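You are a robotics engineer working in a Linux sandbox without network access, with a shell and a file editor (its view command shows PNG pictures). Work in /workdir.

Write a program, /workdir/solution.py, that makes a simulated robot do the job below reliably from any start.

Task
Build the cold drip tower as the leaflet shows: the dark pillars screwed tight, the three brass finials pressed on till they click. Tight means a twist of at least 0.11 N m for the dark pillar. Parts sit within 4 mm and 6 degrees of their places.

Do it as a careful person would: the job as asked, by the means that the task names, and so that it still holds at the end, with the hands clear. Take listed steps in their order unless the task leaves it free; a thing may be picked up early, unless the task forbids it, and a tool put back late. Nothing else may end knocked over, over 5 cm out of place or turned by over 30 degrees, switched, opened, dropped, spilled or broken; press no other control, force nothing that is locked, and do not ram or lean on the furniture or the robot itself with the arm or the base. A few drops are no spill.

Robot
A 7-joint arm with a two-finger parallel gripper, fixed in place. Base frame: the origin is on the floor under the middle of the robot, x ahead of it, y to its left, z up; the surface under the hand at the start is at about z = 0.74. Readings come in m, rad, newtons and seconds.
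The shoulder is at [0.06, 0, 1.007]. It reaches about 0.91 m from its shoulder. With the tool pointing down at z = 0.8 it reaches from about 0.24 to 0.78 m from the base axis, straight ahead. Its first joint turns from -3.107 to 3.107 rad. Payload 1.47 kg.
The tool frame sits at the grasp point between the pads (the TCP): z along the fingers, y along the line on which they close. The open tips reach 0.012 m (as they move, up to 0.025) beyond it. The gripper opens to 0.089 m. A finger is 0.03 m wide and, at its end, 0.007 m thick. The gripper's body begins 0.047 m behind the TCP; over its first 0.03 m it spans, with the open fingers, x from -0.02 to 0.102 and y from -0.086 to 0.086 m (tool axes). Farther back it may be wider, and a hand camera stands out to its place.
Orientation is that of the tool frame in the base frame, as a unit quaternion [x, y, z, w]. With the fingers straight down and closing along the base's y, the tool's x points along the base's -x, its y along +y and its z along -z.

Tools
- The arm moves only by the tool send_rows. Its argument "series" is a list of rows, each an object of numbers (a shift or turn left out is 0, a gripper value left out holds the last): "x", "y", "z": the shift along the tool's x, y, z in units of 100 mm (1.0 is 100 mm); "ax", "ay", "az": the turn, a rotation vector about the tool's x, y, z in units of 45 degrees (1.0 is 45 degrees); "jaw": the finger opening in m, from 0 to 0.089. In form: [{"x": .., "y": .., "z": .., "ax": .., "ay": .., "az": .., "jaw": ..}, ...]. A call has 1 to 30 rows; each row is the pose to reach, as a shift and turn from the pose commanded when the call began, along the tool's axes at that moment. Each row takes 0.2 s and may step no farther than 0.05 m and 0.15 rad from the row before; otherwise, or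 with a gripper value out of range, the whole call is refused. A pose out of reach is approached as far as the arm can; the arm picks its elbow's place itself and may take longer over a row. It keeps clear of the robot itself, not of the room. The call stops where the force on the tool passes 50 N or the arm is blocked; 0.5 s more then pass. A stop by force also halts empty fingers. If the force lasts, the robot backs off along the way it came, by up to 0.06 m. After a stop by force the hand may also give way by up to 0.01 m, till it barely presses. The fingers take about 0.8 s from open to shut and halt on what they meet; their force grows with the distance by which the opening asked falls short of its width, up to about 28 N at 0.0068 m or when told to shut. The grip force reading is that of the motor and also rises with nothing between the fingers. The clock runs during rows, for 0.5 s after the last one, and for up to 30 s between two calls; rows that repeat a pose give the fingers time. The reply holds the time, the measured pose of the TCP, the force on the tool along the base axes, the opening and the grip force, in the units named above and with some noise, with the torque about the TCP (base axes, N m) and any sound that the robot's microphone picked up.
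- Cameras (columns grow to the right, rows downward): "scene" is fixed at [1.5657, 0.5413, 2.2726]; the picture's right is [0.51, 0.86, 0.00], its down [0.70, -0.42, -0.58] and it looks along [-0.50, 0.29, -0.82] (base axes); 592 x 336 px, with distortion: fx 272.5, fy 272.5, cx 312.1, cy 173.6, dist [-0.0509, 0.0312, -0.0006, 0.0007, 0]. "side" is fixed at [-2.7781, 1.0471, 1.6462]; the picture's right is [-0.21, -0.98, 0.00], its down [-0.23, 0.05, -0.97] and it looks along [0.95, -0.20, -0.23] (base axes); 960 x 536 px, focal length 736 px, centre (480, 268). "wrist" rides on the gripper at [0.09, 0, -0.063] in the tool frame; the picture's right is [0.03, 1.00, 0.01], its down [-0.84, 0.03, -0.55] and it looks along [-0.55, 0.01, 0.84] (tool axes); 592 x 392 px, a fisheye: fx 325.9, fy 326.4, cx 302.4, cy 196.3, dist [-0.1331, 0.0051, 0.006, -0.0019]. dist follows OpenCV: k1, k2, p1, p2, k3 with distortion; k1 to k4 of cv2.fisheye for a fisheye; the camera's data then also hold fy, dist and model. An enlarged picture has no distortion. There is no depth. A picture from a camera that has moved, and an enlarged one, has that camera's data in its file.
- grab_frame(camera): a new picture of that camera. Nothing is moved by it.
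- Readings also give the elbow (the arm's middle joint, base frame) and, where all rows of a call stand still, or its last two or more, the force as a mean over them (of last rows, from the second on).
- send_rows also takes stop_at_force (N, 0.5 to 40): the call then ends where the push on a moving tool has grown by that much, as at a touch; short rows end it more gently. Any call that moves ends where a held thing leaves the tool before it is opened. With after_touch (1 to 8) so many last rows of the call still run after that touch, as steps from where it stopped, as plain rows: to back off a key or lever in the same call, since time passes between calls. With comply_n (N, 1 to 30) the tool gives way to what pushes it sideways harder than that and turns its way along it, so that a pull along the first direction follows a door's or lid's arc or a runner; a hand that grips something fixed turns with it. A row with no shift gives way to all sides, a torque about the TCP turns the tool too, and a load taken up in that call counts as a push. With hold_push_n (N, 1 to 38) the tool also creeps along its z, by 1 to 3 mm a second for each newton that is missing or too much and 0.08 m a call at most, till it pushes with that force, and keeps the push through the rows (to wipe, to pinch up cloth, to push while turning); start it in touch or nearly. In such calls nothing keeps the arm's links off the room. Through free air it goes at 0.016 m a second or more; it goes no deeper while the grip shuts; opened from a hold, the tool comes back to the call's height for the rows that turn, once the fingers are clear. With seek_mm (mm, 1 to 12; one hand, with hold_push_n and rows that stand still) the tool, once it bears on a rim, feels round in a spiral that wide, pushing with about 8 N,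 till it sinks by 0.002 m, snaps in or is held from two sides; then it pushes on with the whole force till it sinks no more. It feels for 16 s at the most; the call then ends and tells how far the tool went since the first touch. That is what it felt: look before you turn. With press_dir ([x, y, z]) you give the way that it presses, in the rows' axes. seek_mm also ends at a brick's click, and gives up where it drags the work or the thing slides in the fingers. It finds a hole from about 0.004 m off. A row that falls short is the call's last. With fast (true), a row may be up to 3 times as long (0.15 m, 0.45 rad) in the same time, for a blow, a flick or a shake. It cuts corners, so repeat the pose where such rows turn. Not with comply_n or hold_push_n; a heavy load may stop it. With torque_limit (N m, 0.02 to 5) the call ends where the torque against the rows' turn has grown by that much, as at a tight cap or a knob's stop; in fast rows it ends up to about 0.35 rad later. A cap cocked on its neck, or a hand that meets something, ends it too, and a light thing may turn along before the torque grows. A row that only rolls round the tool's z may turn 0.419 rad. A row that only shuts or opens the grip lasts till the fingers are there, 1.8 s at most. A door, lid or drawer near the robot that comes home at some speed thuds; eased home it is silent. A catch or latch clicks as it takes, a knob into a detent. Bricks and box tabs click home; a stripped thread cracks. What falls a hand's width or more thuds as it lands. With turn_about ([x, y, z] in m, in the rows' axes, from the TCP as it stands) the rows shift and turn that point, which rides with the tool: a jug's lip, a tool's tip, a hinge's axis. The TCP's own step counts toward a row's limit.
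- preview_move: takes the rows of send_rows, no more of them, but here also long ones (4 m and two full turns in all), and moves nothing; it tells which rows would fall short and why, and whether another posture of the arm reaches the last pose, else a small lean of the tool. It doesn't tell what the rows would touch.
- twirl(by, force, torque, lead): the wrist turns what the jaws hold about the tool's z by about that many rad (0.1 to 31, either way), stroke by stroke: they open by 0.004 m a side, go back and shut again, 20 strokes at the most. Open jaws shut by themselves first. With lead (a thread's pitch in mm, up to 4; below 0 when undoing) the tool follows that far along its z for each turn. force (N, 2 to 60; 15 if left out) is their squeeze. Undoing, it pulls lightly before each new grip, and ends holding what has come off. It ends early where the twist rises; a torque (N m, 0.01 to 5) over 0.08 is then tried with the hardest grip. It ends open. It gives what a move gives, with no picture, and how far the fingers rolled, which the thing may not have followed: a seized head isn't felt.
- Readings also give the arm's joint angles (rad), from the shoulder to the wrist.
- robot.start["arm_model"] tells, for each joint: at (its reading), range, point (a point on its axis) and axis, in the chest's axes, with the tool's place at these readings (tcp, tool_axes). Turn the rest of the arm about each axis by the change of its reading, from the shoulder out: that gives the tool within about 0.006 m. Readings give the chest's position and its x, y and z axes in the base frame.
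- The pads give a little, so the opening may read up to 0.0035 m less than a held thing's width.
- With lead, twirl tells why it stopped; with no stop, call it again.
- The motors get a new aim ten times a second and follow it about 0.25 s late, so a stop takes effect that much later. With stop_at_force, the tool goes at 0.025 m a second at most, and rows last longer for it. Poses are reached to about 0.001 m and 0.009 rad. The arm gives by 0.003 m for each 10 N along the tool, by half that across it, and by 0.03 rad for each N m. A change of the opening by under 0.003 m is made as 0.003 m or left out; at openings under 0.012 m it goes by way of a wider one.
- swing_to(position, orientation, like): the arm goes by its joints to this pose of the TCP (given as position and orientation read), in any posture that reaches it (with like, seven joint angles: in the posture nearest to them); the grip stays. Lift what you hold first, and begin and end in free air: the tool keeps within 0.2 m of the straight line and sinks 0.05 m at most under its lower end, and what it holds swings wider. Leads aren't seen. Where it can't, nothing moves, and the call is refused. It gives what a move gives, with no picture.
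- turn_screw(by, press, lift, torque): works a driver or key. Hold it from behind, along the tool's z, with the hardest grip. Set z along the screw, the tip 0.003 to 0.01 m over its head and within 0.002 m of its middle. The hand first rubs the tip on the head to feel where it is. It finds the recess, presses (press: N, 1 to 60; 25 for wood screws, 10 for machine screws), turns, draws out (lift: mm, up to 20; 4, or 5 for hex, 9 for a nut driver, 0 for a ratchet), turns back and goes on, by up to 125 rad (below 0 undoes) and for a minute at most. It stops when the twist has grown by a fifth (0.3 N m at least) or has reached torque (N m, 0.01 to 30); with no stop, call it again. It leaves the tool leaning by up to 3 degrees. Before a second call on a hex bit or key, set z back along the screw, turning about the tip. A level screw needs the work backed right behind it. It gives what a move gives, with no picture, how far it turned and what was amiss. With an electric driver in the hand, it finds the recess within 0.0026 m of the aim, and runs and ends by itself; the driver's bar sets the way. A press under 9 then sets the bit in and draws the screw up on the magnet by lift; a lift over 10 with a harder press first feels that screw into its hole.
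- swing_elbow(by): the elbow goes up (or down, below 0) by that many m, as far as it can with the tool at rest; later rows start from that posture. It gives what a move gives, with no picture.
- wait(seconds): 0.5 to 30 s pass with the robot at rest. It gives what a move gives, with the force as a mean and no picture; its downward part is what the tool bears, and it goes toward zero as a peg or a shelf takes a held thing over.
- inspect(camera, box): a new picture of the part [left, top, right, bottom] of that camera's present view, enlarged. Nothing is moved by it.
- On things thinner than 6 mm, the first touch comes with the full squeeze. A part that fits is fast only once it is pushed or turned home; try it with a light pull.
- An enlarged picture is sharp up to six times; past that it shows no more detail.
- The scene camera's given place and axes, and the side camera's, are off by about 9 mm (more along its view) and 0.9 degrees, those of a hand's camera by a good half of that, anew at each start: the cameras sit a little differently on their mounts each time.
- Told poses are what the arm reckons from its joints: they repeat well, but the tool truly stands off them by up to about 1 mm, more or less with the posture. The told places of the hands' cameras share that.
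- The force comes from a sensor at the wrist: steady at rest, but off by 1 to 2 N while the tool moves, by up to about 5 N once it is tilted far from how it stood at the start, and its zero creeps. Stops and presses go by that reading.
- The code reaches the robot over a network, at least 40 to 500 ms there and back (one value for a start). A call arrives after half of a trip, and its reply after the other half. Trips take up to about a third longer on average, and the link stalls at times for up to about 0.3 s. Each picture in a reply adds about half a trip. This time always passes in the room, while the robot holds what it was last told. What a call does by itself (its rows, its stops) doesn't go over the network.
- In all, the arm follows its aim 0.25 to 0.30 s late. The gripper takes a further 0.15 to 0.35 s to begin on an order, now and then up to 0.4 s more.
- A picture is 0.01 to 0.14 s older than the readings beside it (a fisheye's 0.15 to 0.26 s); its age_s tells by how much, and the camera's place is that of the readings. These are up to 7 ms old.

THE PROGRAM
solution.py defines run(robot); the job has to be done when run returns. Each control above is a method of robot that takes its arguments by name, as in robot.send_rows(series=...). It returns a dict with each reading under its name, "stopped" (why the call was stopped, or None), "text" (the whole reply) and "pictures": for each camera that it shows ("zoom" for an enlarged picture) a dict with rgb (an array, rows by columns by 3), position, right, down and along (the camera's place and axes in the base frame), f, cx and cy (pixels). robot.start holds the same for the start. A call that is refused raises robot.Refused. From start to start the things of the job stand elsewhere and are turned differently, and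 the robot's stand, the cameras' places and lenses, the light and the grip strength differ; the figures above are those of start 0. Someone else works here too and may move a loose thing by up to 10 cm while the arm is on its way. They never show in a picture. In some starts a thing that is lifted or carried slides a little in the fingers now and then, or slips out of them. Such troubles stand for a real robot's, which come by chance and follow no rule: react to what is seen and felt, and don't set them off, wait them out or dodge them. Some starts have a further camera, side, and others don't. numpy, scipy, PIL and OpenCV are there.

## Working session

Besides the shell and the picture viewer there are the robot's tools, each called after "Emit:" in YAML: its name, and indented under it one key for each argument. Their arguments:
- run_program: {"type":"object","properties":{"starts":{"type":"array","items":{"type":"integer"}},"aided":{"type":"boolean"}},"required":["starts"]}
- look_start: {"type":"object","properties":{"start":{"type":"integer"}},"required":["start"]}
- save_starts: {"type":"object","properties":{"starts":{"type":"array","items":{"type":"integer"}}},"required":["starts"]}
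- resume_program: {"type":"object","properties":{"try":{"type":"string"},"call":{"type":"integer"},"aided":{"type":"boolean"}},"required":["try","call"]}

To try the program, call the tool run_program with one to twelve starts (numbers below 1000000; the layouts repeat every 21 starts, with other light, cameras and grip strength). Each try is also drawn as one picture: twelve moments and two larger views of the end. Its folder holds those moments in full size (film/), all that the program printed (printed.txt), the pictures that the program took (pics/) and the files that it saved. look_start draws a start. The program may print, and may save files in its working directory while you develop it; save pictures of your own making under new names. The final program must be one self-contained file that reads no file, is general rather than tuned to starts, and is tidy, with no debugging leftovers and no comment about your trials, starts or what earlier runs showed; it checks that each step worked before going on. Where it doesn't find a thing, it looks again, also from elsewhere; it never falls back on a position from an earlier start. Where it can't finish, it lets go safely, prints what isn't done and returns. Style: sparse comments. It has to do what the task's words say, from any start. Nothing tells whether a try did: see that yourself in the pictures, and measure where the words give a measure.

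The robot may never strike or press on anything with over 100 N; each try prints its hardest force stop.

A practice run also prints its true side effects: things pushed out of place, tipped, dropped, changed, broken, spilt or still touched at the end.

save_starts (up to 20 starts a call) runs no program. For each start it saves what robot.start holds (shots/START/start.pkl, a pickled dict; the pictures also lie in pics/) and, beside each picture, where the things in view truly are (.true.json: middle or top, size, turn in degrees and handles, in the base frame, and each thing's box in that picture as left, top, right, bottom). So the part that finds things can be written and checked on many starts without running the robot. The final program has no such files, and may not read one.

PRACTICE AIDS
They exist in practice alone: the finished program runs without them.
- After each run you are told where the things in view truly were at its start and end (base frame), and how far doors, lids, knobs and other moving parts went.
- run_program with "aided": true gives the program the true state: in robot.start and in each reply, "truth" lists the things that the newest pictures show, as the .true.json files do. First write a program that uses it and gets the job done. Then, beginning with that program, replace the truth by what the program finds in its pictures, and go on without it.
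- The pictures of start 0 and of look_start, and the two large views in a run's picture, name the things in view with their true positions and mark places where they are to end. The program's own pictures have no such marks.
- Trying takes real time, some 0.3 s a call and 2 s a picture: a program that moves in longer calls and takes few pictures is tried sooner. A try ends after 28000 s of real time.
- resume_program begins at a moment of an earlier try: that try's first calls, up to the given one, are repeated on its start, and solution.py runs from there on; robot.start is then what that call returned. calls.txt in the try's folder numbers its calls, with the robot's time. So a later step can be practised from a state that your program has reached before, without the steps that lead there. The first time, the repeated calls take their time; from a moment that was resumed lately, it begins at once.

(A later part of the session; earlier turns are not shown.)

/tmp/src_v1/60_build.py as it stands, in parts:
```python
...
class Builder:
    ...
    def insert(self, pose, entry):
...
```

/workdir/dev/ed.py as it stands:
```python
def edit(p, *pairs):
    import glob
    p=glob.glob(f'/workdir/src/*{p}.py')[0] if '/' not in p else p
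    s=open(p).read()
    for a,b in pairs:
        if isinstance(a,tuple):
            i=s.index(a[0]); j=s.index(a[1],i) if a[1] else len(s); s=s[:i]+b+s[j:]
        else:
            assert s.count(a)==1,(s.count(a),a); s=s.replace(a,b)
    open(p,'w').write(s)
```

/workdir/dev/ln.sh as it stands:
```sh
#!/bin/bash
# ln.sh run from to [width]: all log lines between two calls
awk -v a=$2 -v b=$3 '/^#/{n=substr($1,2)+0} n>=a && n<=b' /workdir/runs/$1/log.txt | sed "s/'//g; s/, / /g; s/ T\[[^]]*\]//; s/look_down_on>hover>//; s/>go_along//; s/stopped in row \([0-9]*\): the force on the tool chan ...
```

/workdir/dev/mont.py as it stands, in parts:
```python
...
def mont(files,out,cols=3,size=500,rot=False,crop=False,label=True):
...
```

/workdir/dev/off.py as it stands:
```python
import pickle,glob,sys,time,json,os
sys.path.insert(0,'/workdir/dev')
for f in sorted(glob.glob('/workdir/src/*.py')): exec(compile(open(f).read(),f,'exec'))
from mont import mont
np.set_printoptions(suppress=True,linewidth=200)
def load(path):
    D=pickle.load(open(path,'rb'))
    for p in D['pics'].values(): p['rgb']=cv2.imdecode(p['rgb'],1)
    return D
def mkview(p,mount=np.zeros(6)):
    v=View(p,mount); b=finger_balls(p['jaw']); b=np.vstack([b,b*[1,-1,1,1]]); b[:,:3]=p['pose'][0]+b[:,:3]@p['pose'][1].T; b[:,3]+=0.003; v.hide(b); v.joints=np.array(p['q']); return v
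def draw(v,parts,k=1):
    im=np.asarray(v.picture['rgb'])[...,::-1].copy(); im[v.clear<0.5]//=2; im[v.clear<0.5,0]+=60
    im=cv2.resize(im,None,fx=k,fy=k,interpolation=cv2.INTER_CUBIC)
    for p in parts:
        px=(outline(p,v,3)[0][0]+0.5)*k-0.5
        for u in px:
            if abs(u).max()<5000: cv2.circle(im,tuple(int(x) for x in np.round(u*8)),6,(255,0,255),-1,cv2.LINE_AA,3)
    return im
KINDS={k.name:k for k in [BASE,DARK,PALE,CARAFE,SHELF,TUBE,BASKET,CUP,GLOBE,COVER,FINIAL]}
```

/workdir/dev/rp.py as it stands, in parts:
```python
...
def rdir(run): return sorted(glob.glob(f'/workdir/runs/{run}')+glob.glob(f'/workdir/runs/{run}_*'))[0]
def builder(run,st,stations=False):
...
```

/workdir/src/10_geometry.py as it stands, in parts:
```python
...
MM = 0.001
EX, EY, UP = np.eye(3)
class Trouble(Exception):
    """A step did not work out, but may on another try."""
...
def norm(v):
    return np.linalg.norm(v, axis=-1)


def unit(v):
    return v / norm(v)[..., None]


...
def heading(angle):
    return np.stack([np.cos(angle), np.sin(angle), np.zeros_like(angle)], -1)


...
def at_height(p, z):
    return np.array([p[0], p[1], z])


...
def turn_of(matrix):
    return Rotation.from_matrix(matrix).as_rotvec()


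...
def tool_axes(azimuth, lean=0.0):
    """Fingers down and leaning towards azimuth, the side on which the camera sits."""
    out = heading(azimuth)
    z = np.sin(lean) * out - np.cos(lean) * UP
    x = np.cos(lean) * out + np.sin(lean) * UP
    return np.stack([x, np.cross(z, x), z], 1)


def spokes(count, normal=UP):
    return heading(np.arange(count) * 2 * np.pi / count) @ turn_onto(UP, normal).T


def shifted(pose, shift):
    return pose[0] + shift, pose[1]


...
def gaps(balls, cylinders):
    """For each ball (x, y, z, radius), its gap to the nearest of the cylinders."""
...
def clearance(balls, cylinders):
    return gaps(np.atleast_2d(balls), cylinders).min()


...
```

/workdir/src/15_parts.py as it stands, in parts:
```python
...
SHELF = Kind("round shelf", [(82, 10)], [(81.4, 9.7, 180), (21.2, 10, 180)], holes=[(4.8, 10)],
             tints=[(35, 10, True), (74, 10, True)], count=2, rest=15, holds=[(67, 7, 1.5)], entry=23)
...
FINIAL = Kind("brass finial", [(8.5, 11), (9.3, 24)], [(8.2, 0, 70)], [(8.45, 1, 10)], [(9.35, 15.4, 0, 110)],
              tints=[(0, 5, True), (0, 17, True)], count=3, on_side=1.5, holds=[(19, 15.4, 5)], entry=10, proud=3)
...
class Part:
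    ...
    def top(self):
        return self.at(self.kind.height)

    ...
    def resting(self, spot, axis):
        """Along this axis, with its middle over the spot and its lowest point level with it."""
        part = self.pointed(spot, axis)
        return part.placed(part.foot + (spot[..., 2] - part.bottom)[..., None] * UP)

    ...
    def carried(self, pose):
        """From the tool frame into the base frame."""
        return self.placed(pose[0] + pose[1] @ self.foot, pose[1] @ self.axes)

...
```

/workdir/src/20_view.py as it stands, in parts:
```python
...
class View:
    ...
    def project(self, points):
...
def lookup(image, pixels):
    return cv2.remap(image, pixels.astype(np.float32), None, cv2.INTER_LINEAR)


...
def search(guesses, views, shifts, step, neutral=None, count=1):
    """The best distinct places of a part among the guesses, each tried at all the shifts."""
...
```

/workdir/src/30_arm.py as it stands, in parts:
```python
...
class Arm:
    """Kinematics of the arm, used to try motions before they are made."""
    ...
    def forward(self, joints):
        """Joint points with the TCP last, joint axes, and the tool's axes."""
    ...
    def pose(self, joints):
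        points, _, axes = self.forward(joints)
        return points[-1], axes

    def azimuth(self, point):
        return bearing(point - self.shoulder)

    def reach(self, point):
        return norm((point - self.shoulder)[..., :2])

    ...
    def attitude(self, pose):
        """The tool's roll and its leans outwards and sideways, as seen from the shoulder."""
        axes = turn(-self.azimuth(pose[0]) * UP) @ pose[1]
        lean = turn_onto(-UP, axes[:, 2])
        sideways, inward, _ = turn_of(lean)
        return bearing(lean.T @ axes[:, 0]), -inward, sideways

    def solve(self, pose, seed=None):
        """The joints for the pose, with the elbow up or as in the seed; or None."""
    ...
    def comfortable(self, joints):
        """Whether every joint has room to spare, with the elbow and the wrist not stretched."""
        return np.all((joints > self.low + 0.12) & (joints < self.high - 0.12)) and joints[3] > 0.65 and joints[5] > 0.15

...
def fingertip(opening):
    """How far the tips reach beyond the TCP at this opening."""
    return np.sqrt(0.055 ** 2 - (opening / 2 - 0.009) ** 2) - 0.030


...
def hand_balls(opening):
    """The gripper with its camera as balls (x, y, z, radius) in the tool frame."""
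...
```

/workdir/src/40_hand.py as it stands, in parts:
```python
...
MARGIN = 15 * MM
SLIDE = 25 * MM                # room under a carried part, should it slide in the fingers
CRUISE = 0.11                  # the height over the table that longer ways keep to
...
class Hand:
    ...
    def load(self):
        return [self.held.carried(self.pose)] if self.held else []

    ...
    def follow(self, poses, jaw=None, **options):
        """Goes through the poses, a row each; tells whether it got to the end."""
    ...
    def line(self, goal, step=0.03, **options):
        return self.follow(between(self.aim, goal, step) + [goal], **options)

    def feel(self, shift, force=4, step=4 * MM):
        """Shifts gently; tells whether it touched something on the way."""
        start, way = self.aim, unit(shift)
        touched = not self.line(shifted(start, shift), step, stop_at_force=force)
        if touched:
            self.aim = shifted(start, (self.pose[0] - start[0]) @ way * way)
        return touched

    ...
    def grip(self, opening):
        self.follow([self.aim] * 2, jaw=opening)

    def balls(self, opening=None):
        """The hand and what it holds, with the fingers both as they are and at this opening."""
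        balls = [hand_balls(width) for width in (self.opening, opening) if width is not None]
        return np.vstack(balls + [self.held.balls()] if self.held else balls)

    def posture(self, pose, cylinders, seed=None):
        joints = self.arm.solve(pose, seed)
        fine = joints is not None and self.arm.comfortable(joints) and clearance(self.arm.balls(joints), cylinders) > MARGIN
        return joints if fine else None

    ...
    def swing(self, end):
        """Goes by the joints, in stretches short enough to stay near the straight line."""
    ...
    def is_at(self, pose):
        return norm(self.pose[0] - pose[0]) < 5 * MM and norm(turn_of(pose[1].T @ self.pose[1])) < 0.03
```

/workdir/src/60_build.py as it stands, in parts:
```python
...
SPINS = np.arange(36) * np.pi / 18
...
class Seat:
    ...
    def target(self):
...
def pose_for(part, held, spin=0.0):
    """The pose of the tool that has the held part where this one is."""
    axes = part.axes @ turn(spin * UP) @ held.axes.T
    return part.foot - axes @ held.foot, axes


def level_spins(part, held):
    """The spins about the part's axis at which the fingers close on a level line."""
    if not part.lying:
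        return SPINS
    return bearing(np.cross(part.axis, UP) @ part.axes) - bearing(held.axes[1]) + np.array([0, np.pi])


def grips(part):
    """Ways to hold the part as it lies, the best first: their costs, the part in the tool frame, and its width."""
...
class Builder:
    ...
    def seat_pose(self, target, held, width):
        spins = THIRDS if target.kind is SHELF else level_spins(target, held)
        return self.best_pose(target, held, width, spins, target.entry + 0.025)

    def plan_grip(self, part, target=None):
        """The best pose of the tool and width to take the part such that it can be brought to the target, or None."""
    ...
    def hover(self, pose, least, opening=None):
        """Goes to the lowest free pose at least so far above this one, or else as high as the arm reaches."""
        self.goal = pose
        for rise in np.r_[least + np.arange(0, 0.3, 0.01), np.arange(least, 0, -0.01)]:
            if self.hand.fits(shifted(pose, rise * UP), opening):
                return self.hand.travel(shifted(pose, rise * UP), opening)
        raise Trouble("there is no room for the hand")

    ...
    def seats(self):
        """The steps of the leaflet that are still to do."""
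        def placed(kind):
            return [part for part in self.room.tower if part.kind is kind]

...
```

View /tmp/a.png

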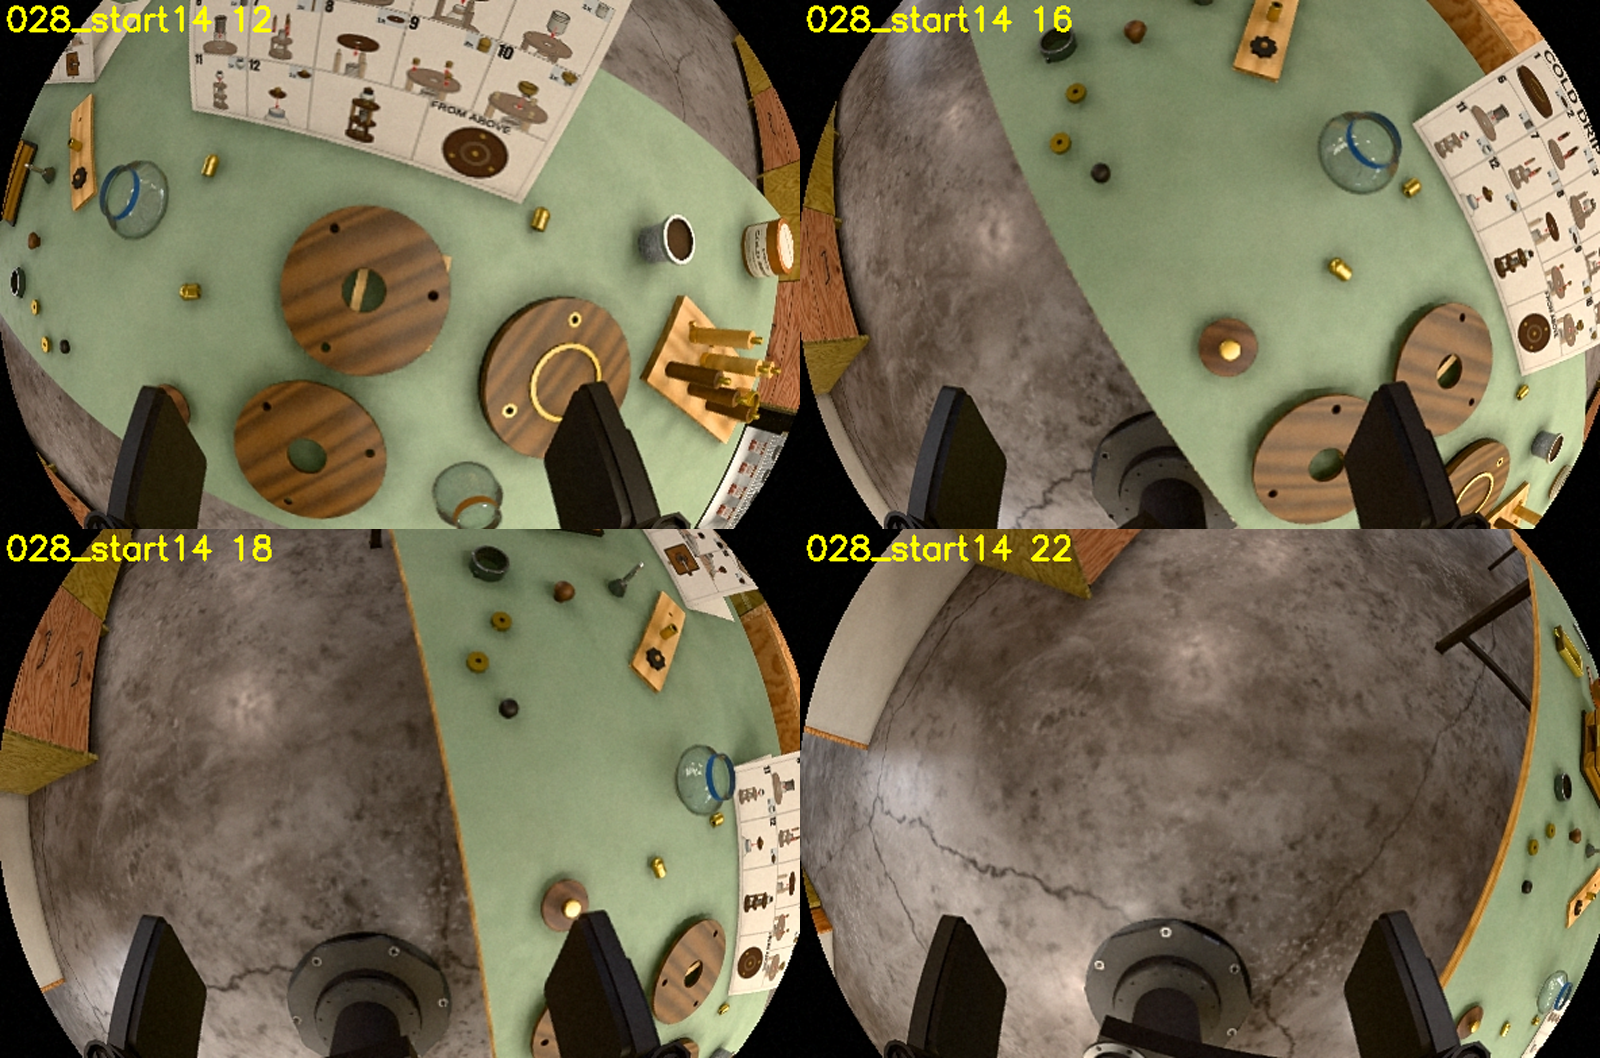

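```bash
cd /workdir && dev/ln.sh 028_start10 349 364 150 | grep -v "settle 2"; dev/ln.sh 028_start10 412 452 150 | grep -v "settle 2\|put>lower [0-9]\|settle"; dev/ln.sh 028_start5 504 520 150; dev/ln.sh 028_start11 546 552 150; cat > /tmp/t6.py <<'E'
exec(open('/workdir/dev/rp.py').read())
ims=[]
for r in ['028_start14','028_start10','028_start11','028_start12','028_start5','028_start8','026_start18','026_start2','026_start15']:
    b=builder(r,1,True); L=np.array(b.room.fixtures[:25]); a=L[0,3:6]; s=unit(L[1,:3]-L[0,:3]); mid=L[10,:3]+a*L[0,6]/2
    v=max((v for _,v in b.eye.stations),key=lambda v:unit(mid-v.origin)@v.axes[:,2])
    x,y=np.meshgrid(np.arange(-0.03,0.53,0.001),np.arange(0.37,-0.03,-0.001))
    im=lookup(np.asarray(v.picture['rgb'])[...,::-1].copy(),v.project(L[0,:3]+x[...,None]*a+y[...,None]*s))
    cv2.rectangle(im,(30,370),(30+int(L[0,6]*1e3),370-int(norm(L[24,:3]-L[0,:3])*1e3)),(255,0,255),1); ims.append(im); print(r,L[0,6])
mont(ims,'/tmp/a.png',3,560)
E
python3 /tmp/t6.py
```

```text
#350 838s put>lower>settle 9 {5} p[420.2,65.2,1091.8] F[0.6,-0.8,-0.5] w20.0 q[0.2,-1.1,-0.0,2.9,1.8,0.3,-1.9] 
#351 841s put>lower>feel 12 {4} p[420.0,64.9,1077.7] F[0.2,-0.9,0.5] w20.0 q[0.1,-1.1,0.0,3.0,1.9,0.3,-2.0] touch11
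  lowered 351 True [-0.1,-0.7,0.2] F [0.2,-0.9,0.5]
#352 842s secure>release>grip 2  p[420.1,65.0,1077.8] F[0.4,-1.0,-0.1] w32.0 q[0.2,-1.1,0.0,3.0,1.9,0.3,-2.0] 
#353 844s secure>release 4  p[420.3,65.3,1097.7] F[0.6,-1.0,-0.5] w32.0 q[0.2,-1.1,0.0,2.9,1.8,0.3,-1.9] 
#354 845s secure>press>hover>travel 2  p[420.1,66.3,1157.8] F[0.5,-1.1,0.0] w32.0 q[0.2,-1.1,0.0,2.9,1.4,0.3,-1.5] 
#355 847s secure>press>hover>travel>grip 2  p[421.0,65.7,1157.6] F[0.6,-0.8,-0.2] w0.0 q[0.2,-1.1,0.0,2.8,1.4,0.3,-1.5] 
#356 849s secure>press>hover>travel>swing swing_to  p[423.0,63.7,1165.4] F[0.8,-1.0,-0.5] w0.0 q[0.2,-1.1,0.0,2.8,0.5,0.3,-0.5] 
#357 851s secure>press>hover>travel>swing swing_to  p[424.9,69.3,1171.9] F[0.5,-0.9,-0.2] w0.0 q[0.2,-1.1,0.0,2.8,-0.5,0.3,0.5] 
#358 853s secure>press>hover>travel>swing swing_to  p[424.6,76.2,1168.3] F[0.3,-0.6,0.0] w0.0 q[0.2,-1.1,0.0,2.8,-1.4,0.2,1.4] 
#359 855s secure>press>hover>travel>swing swing_to  p[424.6,73.7,1158.3] F[0.4,-0.8,0.2] w0.0 q[0.2,-1.1,-0.1,2.8,-2.3,0.3,2.3] 
#360 856s secure>press>hover>travel 1  p[425.0,73.3,1118.1] F[0.4,-1.2,-1.2] w0.0 q[0.3,-1.1,-0.1,2.9,-2.4,0.4,2.4] 
#361 857s secure>press>grip 2  p[424.9,73.4,1118.2] F[0.6,-1.1,-0.2] w0.0 q[0.3,-1.1,-0.1,2.9,-2.4,0.4,2.4] 
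#362 858s secure>press>settle 5 {5} p[424.9,73.6,1101.2] F[0.3,-0.9,-0.1] w0.0 q[0.3,-1.1,-0.1,3.0,-2.5,0.4,2.4] 
#363 861s secure>press>feel 8 {4} p[425.0,73.7,1092.5] F[-0.2,-0.9,4.0] w0.0 q[0.3,-1.1,-0.1,3.0,-2.5,0.5,2.5] 
#364 863s secure>press 7  p[425.1,73.8,1129.8] F[0.7,-0.9,-0.5] w0.0 q[0.3,-1.1,-0.1,2.9,-2.4,0.4,2.3] 
  TROUBLE 364 the brass finial is not in its place
#412 956s put>bring>hover>travel>swing swing_to  p[521.7,-35.2,1246.3] F[0.2,-0.9,-0.3] w20.0 q[0.1,-0.6,0.0,2.4,-1.4,0.7,1.8] 
#413 958s put>bring>hover>travel>swing swing_to  p[452.6,-37.7,1165.8] F[0.3,-1.3,-0.6] w20.0 q[-0.1,-1.0,-0.0,2.7,-2.1,0.3,2.1] 
#414 959s put>bring>hover>travel 2  p[452.8,-37.5,1125.7] F[0.5,-0.8,-0.2] w20.0 q[0.0,-0.9,-0.1,2.8,-2.2,0.4,2.2] 
  held 415 finial 1.0 foot moved [0.6,-0.3,-0.4] turned [0.0,-0.01,0.0]
  measure 416 shelf True 0.79 [484.8,24.5,1042.3] moved [-1.6,0.2,0.0] axis [-0.0,-0.0] spin 16.9
#421 967s put>lower>feel 12 {4} p[452.6,-38.7,1085.1] F[0.3,-0.9,1.0] w20.0 q[0.1,-0.9,-0.1,2.9,-2.4,0.5,2.4] touch6
  lowered 421 True [-0.7,-0.5,10.5] F [0.3,-0.9,1.0]
  held 422 finial 1.0 foot moved [0.1,-0.1,-0.2] turned [-0.0,-0.003,0.0]
#425 972s put>lower>feel 12 {4} p[454.5,-38.6,1084.9] F[0.2,-0.7,1.2] w20.0 q[0.1,-0.9,-0.1,2.9,-2.4,0.6,2.4] touch5
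  lowered 425 True [1.1,-0.3,10.4] F [0.2,-0.7,1.2]
  held 426 finial 1.0 foot moved [0.1,0.0,-0.2] turned [-0.0,-0.003,0.0]
#429 977s put>lower>feel 12 {4} p[453.8,-37.2,1085.1] F[0.2,-0.8,0.6] w20.0 q[0.1,-0.9,-0.1,2.9,-2.4,0.6,2.4] touch5
  lowered 429 True [0.2,1.1,10.8] F [0.2,-0.8,0.6]
  held 430 finial 1.0 foot moved [0.2,0.2,-0.2] turned [-0.0,-0.004,-0.0]
#433 982s put>lower>feel 12 {4} p[452.8,-38.1,1084.8] F[0.1,-0.8,0.5] w20.0 q[0.1,-0.9,-0.1,2.9,-2.4,0.6,2.4] touch5
  lowered 433 True [-0.9,0.1,10.8] F [0.1,-0.8,0.5]
  held 434 finial 1.0 foot moved [0.2,0.0,-0.1] turned [-0.0,-0.003,0.0]
#437 986s put>lower>feel 12 {4} p[453.9,-39.1,1084.9] F[0.4,-0.9,0.9] w20.0 q[0.1,-0.9,-0.1,2.9,-2.4,0.6,2.4] touch5
  lowered 437 True [0.2,-1.0,11.1] F [0.4,-0.9,0.9]
  held 438 finial 1.0 foot moved [0.1,-0.4,0.1] turned [-0.0,-0.001,0.0]
#443 993s put>lower>feel 12 {4} p[456.1,-38.4,1084.5] F[0.2,-0.7,0.1] w20.0 q[0.2,-0.9,-0.1,2.9,-2.4,0.6,2.4] touch5
  lowered 443 True [2.6,0.0,10.8] F [0.2,-0.7,0.1]
  held 444 finial 1.0 foot moved [0.1,-0.1,-0.3] turned [-0.0,-0.004,0.0]
#447 998s put>lower>feel 12 {4} p[455.1,-36.5,1084.3] F[0.4,-0.6,0.7] w20.0 q[0.2,-0.9,-0.1,2.9,-2.4,0.6,2.4] touch5
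  lowered 447 True [1.4,2.0,10.8] F [0.4,-0.6,0.7]
  held 448 finial 1.0 foot moved [0.4,0.2,0.2] turned [-0.0,-0.002,0.0]
#452 1004s put>lower>feel 12 {4} p[453.2,-37.0,1074.7] F[0.2,-0.6,0.7] w20.0 q[0.2,-0.9,-0.2,3.0,-2.4,0.6,2.4] touch10
  lowered 452 True [-0.3,1.3,1.6] F [0.2,-0.6,0.7]
#504 1235s fetch>pick>grasp>settle 10 {5} p[638.9,450.3,862.6] F[0.2,0.3,-0.1] w67.9 q[0.7,1.0,0.0,0.9,-0.0,1.1,-0.0] 
#505 1237s fetch>pick>grasp>feel 6 {4} p[639.2,450.5,843.8] F[0.2,0.2,0.2] w67.9 q[0.7,1.0,0.0,0.9,-0.0,1.1,-0.0] 
#506 1239s fetch>pick>grasp>grip 2  p[639.2,450.6,844.1] F[-0.1,0.2,1.1] w51.6 q[0.7,1.0,0.0,0.9,-0.0,1.1,-0.0] 
#507 1242s fetch>pick>feel 8 {8} p[638.7,451.1,873.7] F[0.2,0.2,-1.3] w51.6 q[0.7,1.0,0.0,0.9,-0.0,1.1,-0.0] 
  TROUBLE 507 there is no clear way for the hand
#508 1244s recover>still_holding>grip 2  p[638.7,451.1,873.6] F[0.2,0.2,-1.3] w51.6 q[0.7,1.0,0.0,0.9,-0.0,1.1,-0.0] 
  held 509 globe 0.96 foot moved [-1.4,-0.1,0.3] turned [0.001,-0.01,-0.0]
  TROUBLE 509 there is no clear way for the hand
#510 1247s recover>still_holding>grip 2  p[638.7,451.1,873.6] F[0.2,0.2,-1.3] w51.6 q[0.7,1.0,0.0,0.9,-0.0,1.1,-0.0] 
  held 511 globe 0.95 foot moved [-0.1,-0.1,0.1] turned [0.001,-0.001,-0.0]
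  TROUBLE 511 there is no clear way for the hand
#512 1251s recover>still_holding>grip 2  p[638.7,451.1,873.6] F[0.3,0.1,-1.4] w51.6 q[0.7,1.0,0.0,0.9,-0.0,1.1,-0.0] 
  held 513 globe 0.96 foot moved [-0.1,-0.1,-0.0] turned [0.001,-0.0,-0.0]
#514 1255s recover>lay_down>bring>hover>travel 14  p[605.6,309.7,895.2] F[0.3,-0.0,-1.5] w51.6 q[0.5,0.5,-0.0,1.6,0.0,0.9,-0.1] 
  held 515 globe 0.95 foot moved [1.1,-0.5,-0.6] turned [-0.0,0.008,-0.0]
#516 1258s recover>lay_down>lower>settle 9 {5} p[606.2,309.0,858.6] F[0.3,0.1,-1.1] w51.6 q[0.5,0.5,-0.0,1.7,0.0,0.8,-0.1] 
#517 1260s recover>lay_down>lower>settle 2  p[605.9,310.0,859.4] F[0.1,0.0,-1.3] w51.6 q[0.5,0.5,-0.0,1.7,0.0,0.8,-0.1] 
#518 1261s recover>lay_down>lower>settle 2  p[605.9,309.8,859.0] F[0.0,0.3,-1.4] w51.6 q[0.5,0.5,-0.0,1.7,0.0,0.8,-0.1] 
#519 1263s recover>lay_down>lower>settle 2  p[605.4,308.7,858.8] F[0.3,0.2,-1.4] w51.6 q[0.5,0.5,-0.0,1.7,0.0,0.8,-0.1] 
#520 1266s recover>lay_down>lower>feel 12 {4} p[606.1,309.3,844.2] F[0.0,0.0,0.2] w51.6 q[0.5,0.6,-0.0,1.7,0.0,0.7,-0.1] touch10
  lowered 520 True [0.2,-0.1,0.8] F [0.0,0.0,0.2]
#546 1362s put>lower>feel 11 {4} p[565.3,-136.7,1186.6] F[0.1,-0.1,-0.1] w20.8 q[0.1,0.3,-0.5,1.0,0.2,1.8,-0.0] touch9
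  lowered 546 True [-0.4,-0.1,0.8] F [0.1,-0.1,-0.1]
#547 1363s secure>release>grip 2  p[565.3,-136.7,1186.6] F[0.0,-0.0,-0.4] w32.4 q[0.1,0.3,-0.5,1.0,0.2,1.8,-0.0] 
#548 1365s secure>release 4  p[565.6,-137.1,1205.7] F[0.3,-0.2,-0.5] w32.4 q[0.0,0.4,-0.5,0.8,0.2,1.9,-0.0] 
  TROUBLE 548 there is no clear way for the hand
#549 1366s recover>release>grip 2  p[565.4,-137.1,1205.9] F[0.3,-0.4,-0.6] w32.4 q[0.0,0.4,-0.5,0.8,0.2,2.0,-0.0] 
#550 1368s recover>release 4  p[565.8,-137.0,1225.8] F[0.0,0.1,-0.2] w32.4 q[-0.1,0.6,-0.4,0.5,0.3,2.1,-0.0] 
#551 1370s recover>check_tower>go>travel>grip 2  p[565.6,-136.9,1225.9] F[-0.1,0.0,-0.3] w88.8 q[-0.1,0.6,-0.4,0.5,0.3,2.1,-0.0] 
#552 1373s recover>check_tower>go>travel>swing swing_to  p[521.1,-141.9,1244.2] F[-0.2,-0.4,-0.2] w88.8 q[-0.2,-0.1,-0.1,1.4,-0.0,1.5,-0.0] 
  measure 554 shelf True 0.99 [565.9,-137.0,1029.5] moved [-0.2,-0.2,0.0] axis [0.0,0.0] spin -38.2
028_start14 0.4733227470582144
028_start10 0.4538330647361202
028_start11 0.503842966535202
028_start12 0.4749557149010159
028_start5 0.4889384023506117
028_start8 0.4862962815861154
026_start18 0.4807312527833268
026_start2 0.4784476406303054
026_start15 0.45818268696447256
```

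View /tmp/a.png

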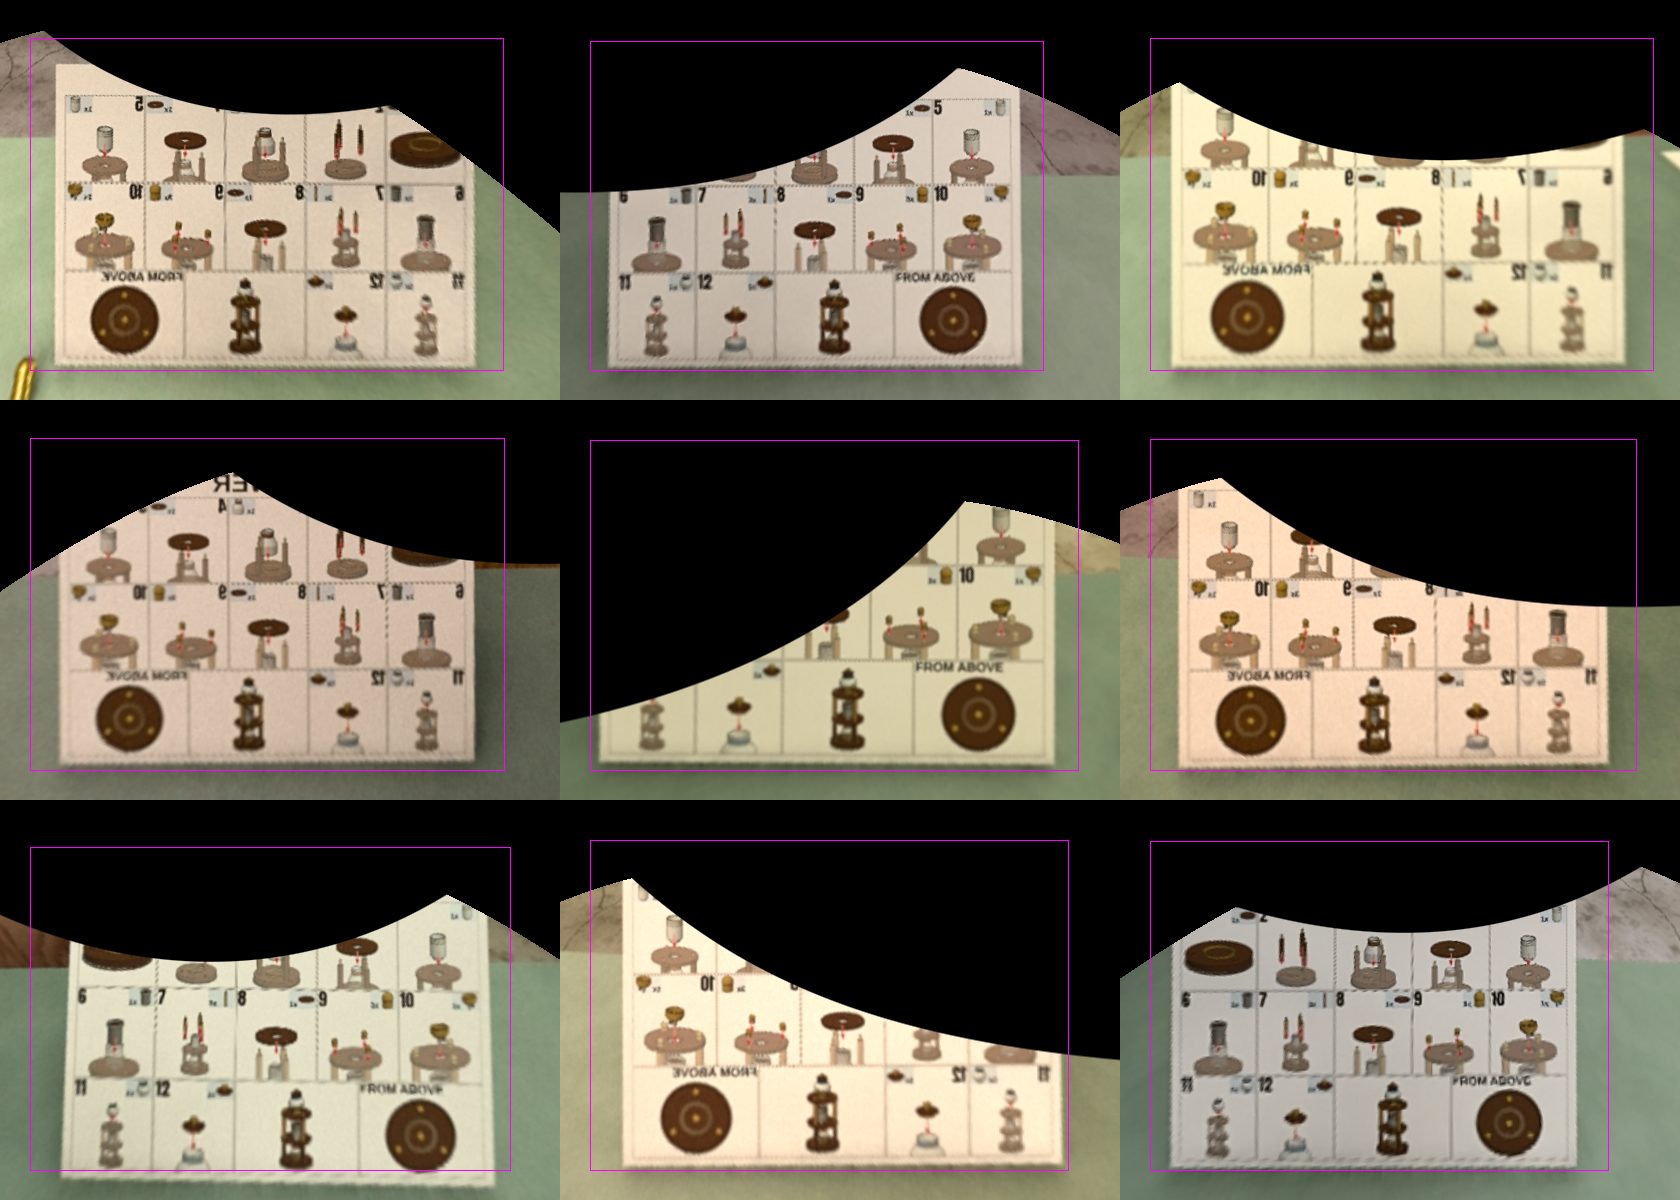

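```bash
cd /workdir && cat > /tmp/t7.py <<'E'
exec(open('/workdir/dev/rp.py').read())
import re
def minnorm(arm,q,shift):
    P=arm.pose(q); q=q.copy()
    for k in np.linspace(0,1,20):
      for _ in range(2):
        points,pivots,tool=arm.forward(q); e=np.r_[P[0]+k*shift-points[-1],0.3*turn_of(P[1]@tool.T)]
        J=np.c_[np.cross(pivots,points[-1]-points[:7]),0.3*pivots]; q+=np.linalg.solve(J@J.T+1e-4*np.eye(7),J@e)
    return q
for r in ['026_start18','026_start4','028_start14','028_start11','026_start15']:
    arm=Arm(pickle.load(open(rdir(r)+'/start.pkl','rb'))); prev=None
    for l in open(rdir(r)+'/log.txt'):
        if l[0]!='#': continue
        p=np.array(eval(re.search(r' p(\[.*?\])',l)[1]))*MM; q=np.array(eval(re.search(r' q(\[.*?\])',l)[1]))
        if prev and 'swing' not in l and norm((p-prev[0])[:2])<0.003 and abs(p[2]-prev[0][2])>0.07 and abs(q[2])>0.25: print(r,l.split()[0],int((p-prev[0])[2]*1e3),prev[1],q,np.round(minnorm(arm,prev[1],p-prev[0]),1))
        prev=p,q
E
python3 /tmp/t7.py | head -24
```

```text
026_start18 #572 90 [ 1.3  0.8 -1.5  2.1 -0.9  0.9  2. ] [ 1.4  0.7 -1.6  2.  -0.9  1.   1.9] [ 1.4  0.7 -1.7  2.  -0.9  1.   1.8]
026_start18 #577 89 [ 0.9  0.4 -1.   2.  -1.2  1.3  1.9] [ 1.   0.3 -1.1  1.9 -1.2  1.4  1.8] [ 1.   0.2 -1.1  1.9 -1.3  1.4  1.7]
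028_start14 #308 359 [ 0.6  0.5 -0.4  1.8  0.3  0.9  0.2] [ 0.4  0.6 -0.4  0.6  0.3  2.   0.3] [ 0.3  0.7 -0.4  0.4  0.3  2.1  0.3]
028_start14 #487 -160 [ 1.  -0.6 -0.4  2.5  1.2 -1.3 -1.2] [ 1.  -0.3 -0.6  2.9  0.9 -1.4 -0.5] [ 1.  -0.2 -0.7  2.9  0.9 -1.4 -0.4]
028_start11 #339 89 [ 0.   0.3 -0.3  1.4  0.1  1.5  0.8] [-0.   0.4 -0.3  0.9  0.1  1.8  0.7] [-0.1  0.4 -0.3  1.   0.1  1.8  0.8]
026_start15 #538 -319 [-0.9  0.4  0.6  0.7 -0.3  2.1 -0.5] [-1.3 -0.1  0.4  2.5  1.8  0.8 -2.3] [-1.2  0.1  0.6  2.  -0.1  1.  -0.5]
026_start15 #566 -249 [-1.   0.4  0.8  0.7 -0.3  2.1 -0.5] [-1.5 -0.3  0.6  2.5  1.7  0.9 -2.1] [-1.4 -0.   0.8  1.9  0.   1.2 -0.7]
026_start15 #567 -120 [-1.5 -0.3  0.6  2.5  1.7  0.9 -2.1] [-1.6  0.1  0.7  2.5  1.9  0.8 -2.5] [-1.5  0.1  0.6  2.5  1.9  0.8 -2.6]
026_start15 #598 89 [-1.3  0.7  0.9  1.7 -0.7  1.1 -0.1] [-1.3  0.6  1.   1.6 -0.6  1.3 -0.2] [-1.3  0.6  1.   1.6 -0.6  1.3 -0.2]
```

```bash
cd /workdir && cat > /tmp/e.py <<'E'
import sys; sys.path.insert(0,'/workdir/dev')
from ed import edit
edit('view',("[-0.05, 0.05]","[-0.03, 0.03]"))
edit('arm',(('    def solve(','        for _ in range(25)'),'''    def solve(self, pose, seed=None, elbow=0.0):
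        """The joints for the pose, onward from the seed or else with the elbow turned this far aside; or None."""
        roll, outward, sideways = self.attitude(pose)
        guess = [self.azimuth(pose[0]) - 0.6 * elbow, 0.2, elbow, 1.7, sideways, 1.3 - 0.5 * outward, -roll]
        joints, free = np.array(guess if seed is None else seed), (np.arange(7) != 2) | (seed is not None)
'''),("1e-4 * np.eye(6), jacobian","1e-4 * np.eye(free.sum()), jacobian"))
edit('hand',(('    def posture(','    def free('),'''    def posture(self, pose, cylinders, seed=None, elbows=(0, 0.6, -0.6, 1.1, -1.1)):
        """Joints for the pose that keep the arm clear, with the elbow turned aside where it has to be; or None."""
        for elbow in elbows if seed is None else (0,):
            joints = self.arm.solve(pose, seed, elbow)
            easy = joints is not None and self.arm.comfortable(joints)
            if easy and clearance(self.arm.balls(joints), cylinders) > MARGIN:
                return joints
            if not easy and not elbow:
                break
        return None

    def trace(self, poses):
        """The joints with which the arm would end after these rows; None if it would not stay clear."""
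        joints, cylinders = self.joints, self.room.cylinders()
        for pose in poses:
            if (joints := self.posture(pose, cylinders, joints)) is None:
                break
        return joints

    def fits(self, pose, opening=None, seed=None):
        cylinders = self.room.cylinders()
        return clearance(carried(self.balls(opening), pose), cylinders) > MARGIN and self.posture(pose, cylinders, seed) is not None

    def approaches(self, pose, joints, balls, cylinders):
        """Postures in free air from which the hand comes straight down to this pose."""
        tightest = min(clearance(carried(balls, pose), cylinders) - MM, 3 * MM)
        for rise in np.arange(0, 0.4, 0.02):
            raised = shifted(pose, rise * UP)
            gap = clearance(carried(balls, raised), cylinders)
            joints = self.posture(raised, cylinders, joints)
            if joints is None or gap < tightest:
                return
            if gap > MARGIN:
                yield joints

'''),("def free(self, postures, balls, cylinders):","def free(self, postures, balls, cylinders, caution=0.0):"),
("0.9 * MARGIN + 5 * MM * min(k, len(postures) - 1 - k, 5)","0.9 * MARGIN + caution * min(k, len(postures) - 1 - k, 5) / 5"),
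("def route(self, goal, balls, floor, slide):","def route(self, goal, seed, balls, caution, slide, floor):"),
("self.approaches(goal, balls, cylinders))[::2]","self.approaches(goal, seed, balls, cylinders))[::2]"),
("for rise in np.arange(0, 0.4, 0.03)]","for rise in np.arange(0, 0.64, 0.045) ** 2]"),
("((0.6, 0.35), (0.3, 0.35), (0.48, 0.48), (0.38, 0.56))","VIAS"),
("axes), cylinders))\n        cylinders[0, 6]","axes), cylinders, elbows=[0]))\n        cylinders[0, 6]"),
("not self.free(swing, balls, cylinders)","not self.free(swing, balls, cylinders, caution)"),
("9 if self.posture(pose, cylinders) is None else","9 if self.posture(pose, cylinders, elbows=[0]) is None else"),
("if all(self.posture(pose, cylinders) is not None for pose in poses) else","if self.trace(poses) is not None else"),
("def travel(self, goal, opening=None):","def travel(self, goal, opening=None, seed=None):"),
(("        ways = (self.route(","        if not way:"),'''        terms = itertools.product((0.025, 0), (SLIDE, 0) if self.held else (0,), (CRUISE, 0) if distance > 0.05 else (0,))
        way = next(filter(None, (self.route(goal, seed, balls, *term) for term in terms)), None)
'''),(("        if self.held and angle_between","        if not arrived or"),'''        legs = [[arm.pose(joints) for joints in arm.swing(start, end, step)] for start, end in zip(way, way[1:])]
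        rows = [pose for leg in [up, *legs, down] for pose in leg + leg[-1:]]
        if self.held and (joints := self.trace(rows)) is not None and abs(joints[2] - way[-1][2]) < 0.6:
            arrived = self.follow(rows)
        else:
            arrived = self.is_at(up[-1]) or self.follow(up)
            if not self.held and opening is not None and abs(self.opening - opening) > 3 * MM:
                self.grip(opening)
            arrived = arrived and all(map(self.swing, way[1:])) and (self.is_at(goal) or self.follow(down))
'''),("keep to\n","keep to\nVIAS = [(0.6, 0.35), (0.3, 0.35), (0.48, 0.48), (0.38, 0.56)]   # reaches and heights by which a way may lead\n"))
edit('build',(("            approaches = hand.approaches(","                return cost, pose"),'''            joints = None if hindered else hand.posture(pose, others)
            approaches = hand.approaches(shifted(pose, rise * UP), joints, np.vstack([balls, held.balls()]), others)
            if joints is not None and next(approaches, None) is not None:
'''),("        self.goal = pose\n","        self.goal, seed = pose, self.hand.posture(pose, self.room.cylinders())\n"),
("rise * UP), opening):\n                return self.hand.travel(shifted(pose, rise * UP), opening)","rise * UP), opening, seed):\n                return self.hand.travel(shifted(pose, rise * UP), opening, seed)"),
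("hand.feel(-12 * MM * UP","hand.feel(-16 * MM * UP"),
("2.4 * MM * spokes(7)]","2.4 * MM * spokes(7), 3.7 * MM * spokes(10)]"))
edit('eye',("return seen if seen.score > 0.5 else None","return seen if seen.score > 0.5 and views[0].origin[2] > part.top[2] + 0.02 else None"))
E
python3 /tmp/e.py; cat > /tmp/t5.py <<'E'
exec(open('/workdir/dev/rp.py').read())
b=builder('028_start14',14); room=b.room; hand=b.hand
for f in room.fixtures[:25]: f[:3]+=0.02*f[3:6]; f[6]-=0.04
g=[p for p in room.loose if p.kind is FINIAL][0]; cy=room.cylinders(without=g)
t0=time.time(); print(b.plan_grip(g,b.seats()[0].target()),b.plan_grip(g),time.time()-t0)
for cost,held,w in grips(g)[:12]:
    for sp in level_spins(g,held):
        pose=pose_for(g,held,sp)
        if pose[1][2,2]>0: continue
        B=carried(hand_balls(w+0.014),pose); G=[clearance(B,c[None]) for c in cy]
        Q=[hand.arm.solve(pose,None,e) for e in (0,0.6,-0.6,1.1,-1.1,1.5,-1.5)]
        print(round(cost,2),'att',np.round(hand.arm.attitude(pose),2),'hand',np.argmin(G),int(min(G)*1e3),gaps(B,cy).argmin(),'arm',[q is not None and (int(1e3*clearance(hand.arm.balls(q),cy)),int(hand.arm.comfortable(q))) for q in Q])
E
python3 /tmp/t5.py
```

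```text
None None 0.04649233818054199
-0.01 att [-0.23 -0.   -0.  ] hand 4 -8 22 arm [(-30, 1), (-33, 1), (-34, 1), (-28, 1), (-46, 1), (-51, 1), (-30, 1)]
0.45 att [-0.23  0.15 -0.03] hand 4 -5 22 arm [(-58, 1), (-33, 1), (-43, 1), (-39, 1), (-34, 1), (-42, 1), (-17, 1)]
0.76 att [-0.23 -0.15  0.03] hand 5 -8 23 arm [(-28, 1), (-11, 1), (-37, 1), (-31, 1), (-40, 1), (-48, 1), (-40, 1)]
0.89 att [-0.24  0.29 -0.07] hand 3 -4 21 arm [(-40, 1), (-39, 1), (-41, 1), (-40, 1), (-6, 1), (-32, 1), (-4, 1)]
1.33 att [-0.23 -0.29  0.07] hand 11 -17 28 arm [(-42, 1), (-28, 1), (-24, 1), (-42, 1), (-37, 1), (-45, 1), (-40, 1)]
1.37 att [-0.24  0.44 -0.11] hand 95 -3 31 arm [(-39, 0), (-47, 1), (-27, 1), (-47, 1), (-5, 1), (-46, 1), (-11, 1)]
1.84 att [-0.24  0.58 -0.14] hand 84 -4 29 arm [(-51, 0), (-52, 1), (-2, 0), (-50, 1), (-2, 1), (-40, 1), (-35, 0)]
1.88 att [-0.23 -0.44  0.1 ] hand 11 -28 28 arm [False, False, False, False, False, False, False]
2.09 att [ 2.91 -0.   -0.  ] hand 4 -8 7 arm [(-30, 1), (-33, 1), (-34, 0), (-28, 1), (-46, 0), (-51, 1), (-30, 0)]
2.26 att [ 2.91 -0.15  0.03] hand 5 -8 10 arm [(-28, 0), (-11, 1), (-37, 0), (-30, 1), (-40, 0), (-48, 1), (-40, 0)]
2.45 att [-0.24  0.78 -0.19] hand 84 -21 30 arm [(-30, 1), (-42, 1), (-36, 0), (-43, 1), (-50, 0), (-37, 0), (-42, 0)]
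2.53 att [ 2.91 -0.29  0.07] hand 11 -17 27 arm [(-42, 0), (-28, 1), (-24, 0), (-42, 1), (-37, 0), (-45, 1), (-40, 0)]
```

```bash
cd /workdir && cat > /tmp/e.py <<'E'
import sys; sys.path.insert(0,'/workdir/dev')
from ed import edit
edit('build',('''        if not plan:
            raise Trouble(f"the {part.kind.name} cannot be gripped where it is")
''','''        if not plan:
            self.draw_out(part)
            raise Trouble(f"the {part.kind.name} cannot be gripped where it is")
'''),(('    def better_place(','        axes = [UP] *'),'''    def free_spots(self, part):
        """Spots amid the kit with room for the part and for the hand, the best first."""
        room = self.room
        taken = np.vstack([room.cylinders(without=part)[1:]] + [home.cylinders() for home in room.homes if home.kind.rest])
        spots = np.array([at_height((a.middle + b.middle) / 2, room.table) for a, b in itertools.combinations(room.homes, 2)])
        free = gaps(np.c_[spots + 0.02 * UP, np.full(len(spots), max(part.radius, norm(part.top - part.middle)))], taken)
        merits = 8 * np.minimum(free, 0.05) - norm(spots - part.middle) - 2 * np.abs(self.hand.arm.reach(spots) - 0.48)
        return [spots[index] for index in np.argsort(-merits) if free[index] > 0.01]

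    def plan_stroke(self, part):
        """The pose and the shift with which the shut fingers draw the part into the open, from behind it or on it."""
        others, body, ways = self.room.cylinders(without=part), part.balls(), []
        lengths = (0.01, 0.03, 0.05)
        for way in (unit(at_height(spot - part.middle, 0)) for spot in self.free_spots(part)):
            now, *later = (clearance(body + np.r_[length * way, 0], others[1:]) for length in (0, *lengths))
            if min(later) > min(now, 0) - MM and all(way @ other < 0.97 for other in ways):
                ways.append(way)
        for share, way, lean in itertools.product((1, 0.75, 0.5, 0.25, 0), ways, (0, 0.3, -0.3, 0.55)):
            point = part.middle - share * (((part.middle - body[:, :3]) @ way + body[:, 3]).max() + 0.018) * way
            under = body[norm((body[:, :3] - point)[:, :2]) < body[:, 3] + 8 * MM]
            point[2] = (under[:, 2] + under[:, 3]).max(initial=part.bottom) + 0.015 * abs(lean) + 2 * MM
            tips = part.placed(fingertip(0) * UP, tool_axes(0.0, lean).T)
            poses = [pose_for(part.placed(point, np.eye(3)), tips, spin) for spin in SPINS]
            for pose in sorted(poses, key=lambda pose: -abs(pose[1][:, 1] @ way)):
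                joints = self.hand.posture(pose, others, elbows=[0])
                stroke = [shifted(pose, length * way) for length in (0, *lengths)]
                if all(clearance(carried(hand_balls(0), step), others) > 0 and self.hand.posture(step, others, elbows=[0]) is not None
                       for step in stroke) and next(self.hand.approaches(pose, joints, hand_balls(0), others), None) is not None:
                    return pose, lengths[-1] * way
        return None

    def draw_out(self, part):
        if stroke := self.plan_stroke(part):
            hand, (pose, shift) = self.hand, stroke
            self.hover(pose, 0.02, 0)
            hand.feel(pose[0] - hand.aim[0] - 5 * MM * UP, 2, 2 * MM)
            hand.feel(shift, 8)
            part.foot = part.foot + 0.6 * at_height(hand.pose[0] - pose[0], 0)
            hand.line(shifted(hand.aim, 0.02 * UP), 0.01)

    def better_place(self, target):
        """The held part as it can be laid on a free spot for another grip that brings it to the target, or None."""
        part = self.origin
'''),(("        for axis, index in itertools.product(axes","                return laid"),'''        for axis, spot in itertools.product(axes, self.free_spots(part)[:4]):
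            laid = part.resting(spot, axis)
            if self.seat_pose(laid, self.hand.held, self.hand.clamp) and self.plan_grip(laid, target):
'''))
E
python3 /tmp/e.py; cat > dev/t_map.py <<'E'
# which dropped poses can be gripped / raked
exec(open('/workdir/dev/rp.py').read())
rng=np.random.default_rng(0); ims=[]
for a in sys.argv[2:]:
    r,st=a.split(':'); b=builder(r,int(st)); room=b.room; seat=b.seats()[0]; kind=seat.kind; target=seat.target()
    home=next(p for p in room.loose if p.kind is kind); room.loose.remove(home); cy=room.cylinders(); n=0; C={}
    im=np.full((600,600,3),255,np.uint8); c0=room.tower[0].foot; px=lambda p:tuple(int(x) for x in (300-(p[1]-c0[1])*750,300-(p[0]-c0[0])*750))
    for c in cy[1:]: cv2.line(im,px(c[:3]),px(c[:3]+c[6]*c[3:6]),(200,200,200),max(1,int(1500*c[7])))
    cv2.line(im,px(c0),px(b.hand.arm.shoulder),(0,0,0),1); T=0
    while n<int(sys.argv[1]):
        spot=at_height(c0+(home.middle-c0)*max(0,rng.uniform(-0.3,1))+rng.normal(size=3)*0.07,room.table); ax=np.sin(kind.on_side)*heading(rng.uniform(0,6.3))+np.cos(kind.on_side)*UP
        p=home.resting(spot,UP if kind is SHELF else ax)
        if clearance(p.balls(),cy[1:])<0: continue
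        n+=1; room.loose.append(p); t0=time.time(); g=b.plan_grip(p)
        res=('grip' if abs(b.hand.posture(g[0],cy)[2])<0.1 else 'elbow') if g else 'none'
        if not g and (s:=b.plan_stroke(p)): res='rake' if s[0][0][2]<room.table+0.04 else 'top'; cv2.arrowedLine(im,px(s[0][0]),px(s[0][0]+s[1]),(0,0,0),1)
        T=max(T,time.time()-t0); room.loose.remove(p); C[res]=C.get(res,0)+1
        cv2.line(im,px(p.foot),px(p.top),dict(grip=(0,180,0),elbow=(200,200,0),rake=(255,0,0),top=(255,0,255),none=(0,0,255))[res],4)
    print(a,kind.name,C,round(T,1)); cv2.putText(im,a+kind.name,(4,22),0,0.7,(0,0,0),2); ims.append(im)
mont(ims,'/tmp/a.png',3,560)
E
python3 dev/t_map.py 80 028_start14:14 028_start14:16 028_start10:13 028_start11:9 028_start5:11 028_start8:15
```

```text
028_start14:14 brass finial {'none': 32, 'elbow': 17, 'rake': 12, 'top': 8, 'grip': 11} 14.7Traceback (most recent call last):
  File "/workdir/dev/t_map.py", line 5, in <module>
    r,st=a.split(':'); b=builder(r,int(st)); room=b.room; seat=b.seats()[0]; kind=seat.kind; target=seat.target()
                         ~~~~~~~^^^^^^^^^^^
  File "<string>", line 7, in builder
FileNotFoundError: [Errno 2] No such file or directory: '/workdir/runs/028_start14/state16.pkl'
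```

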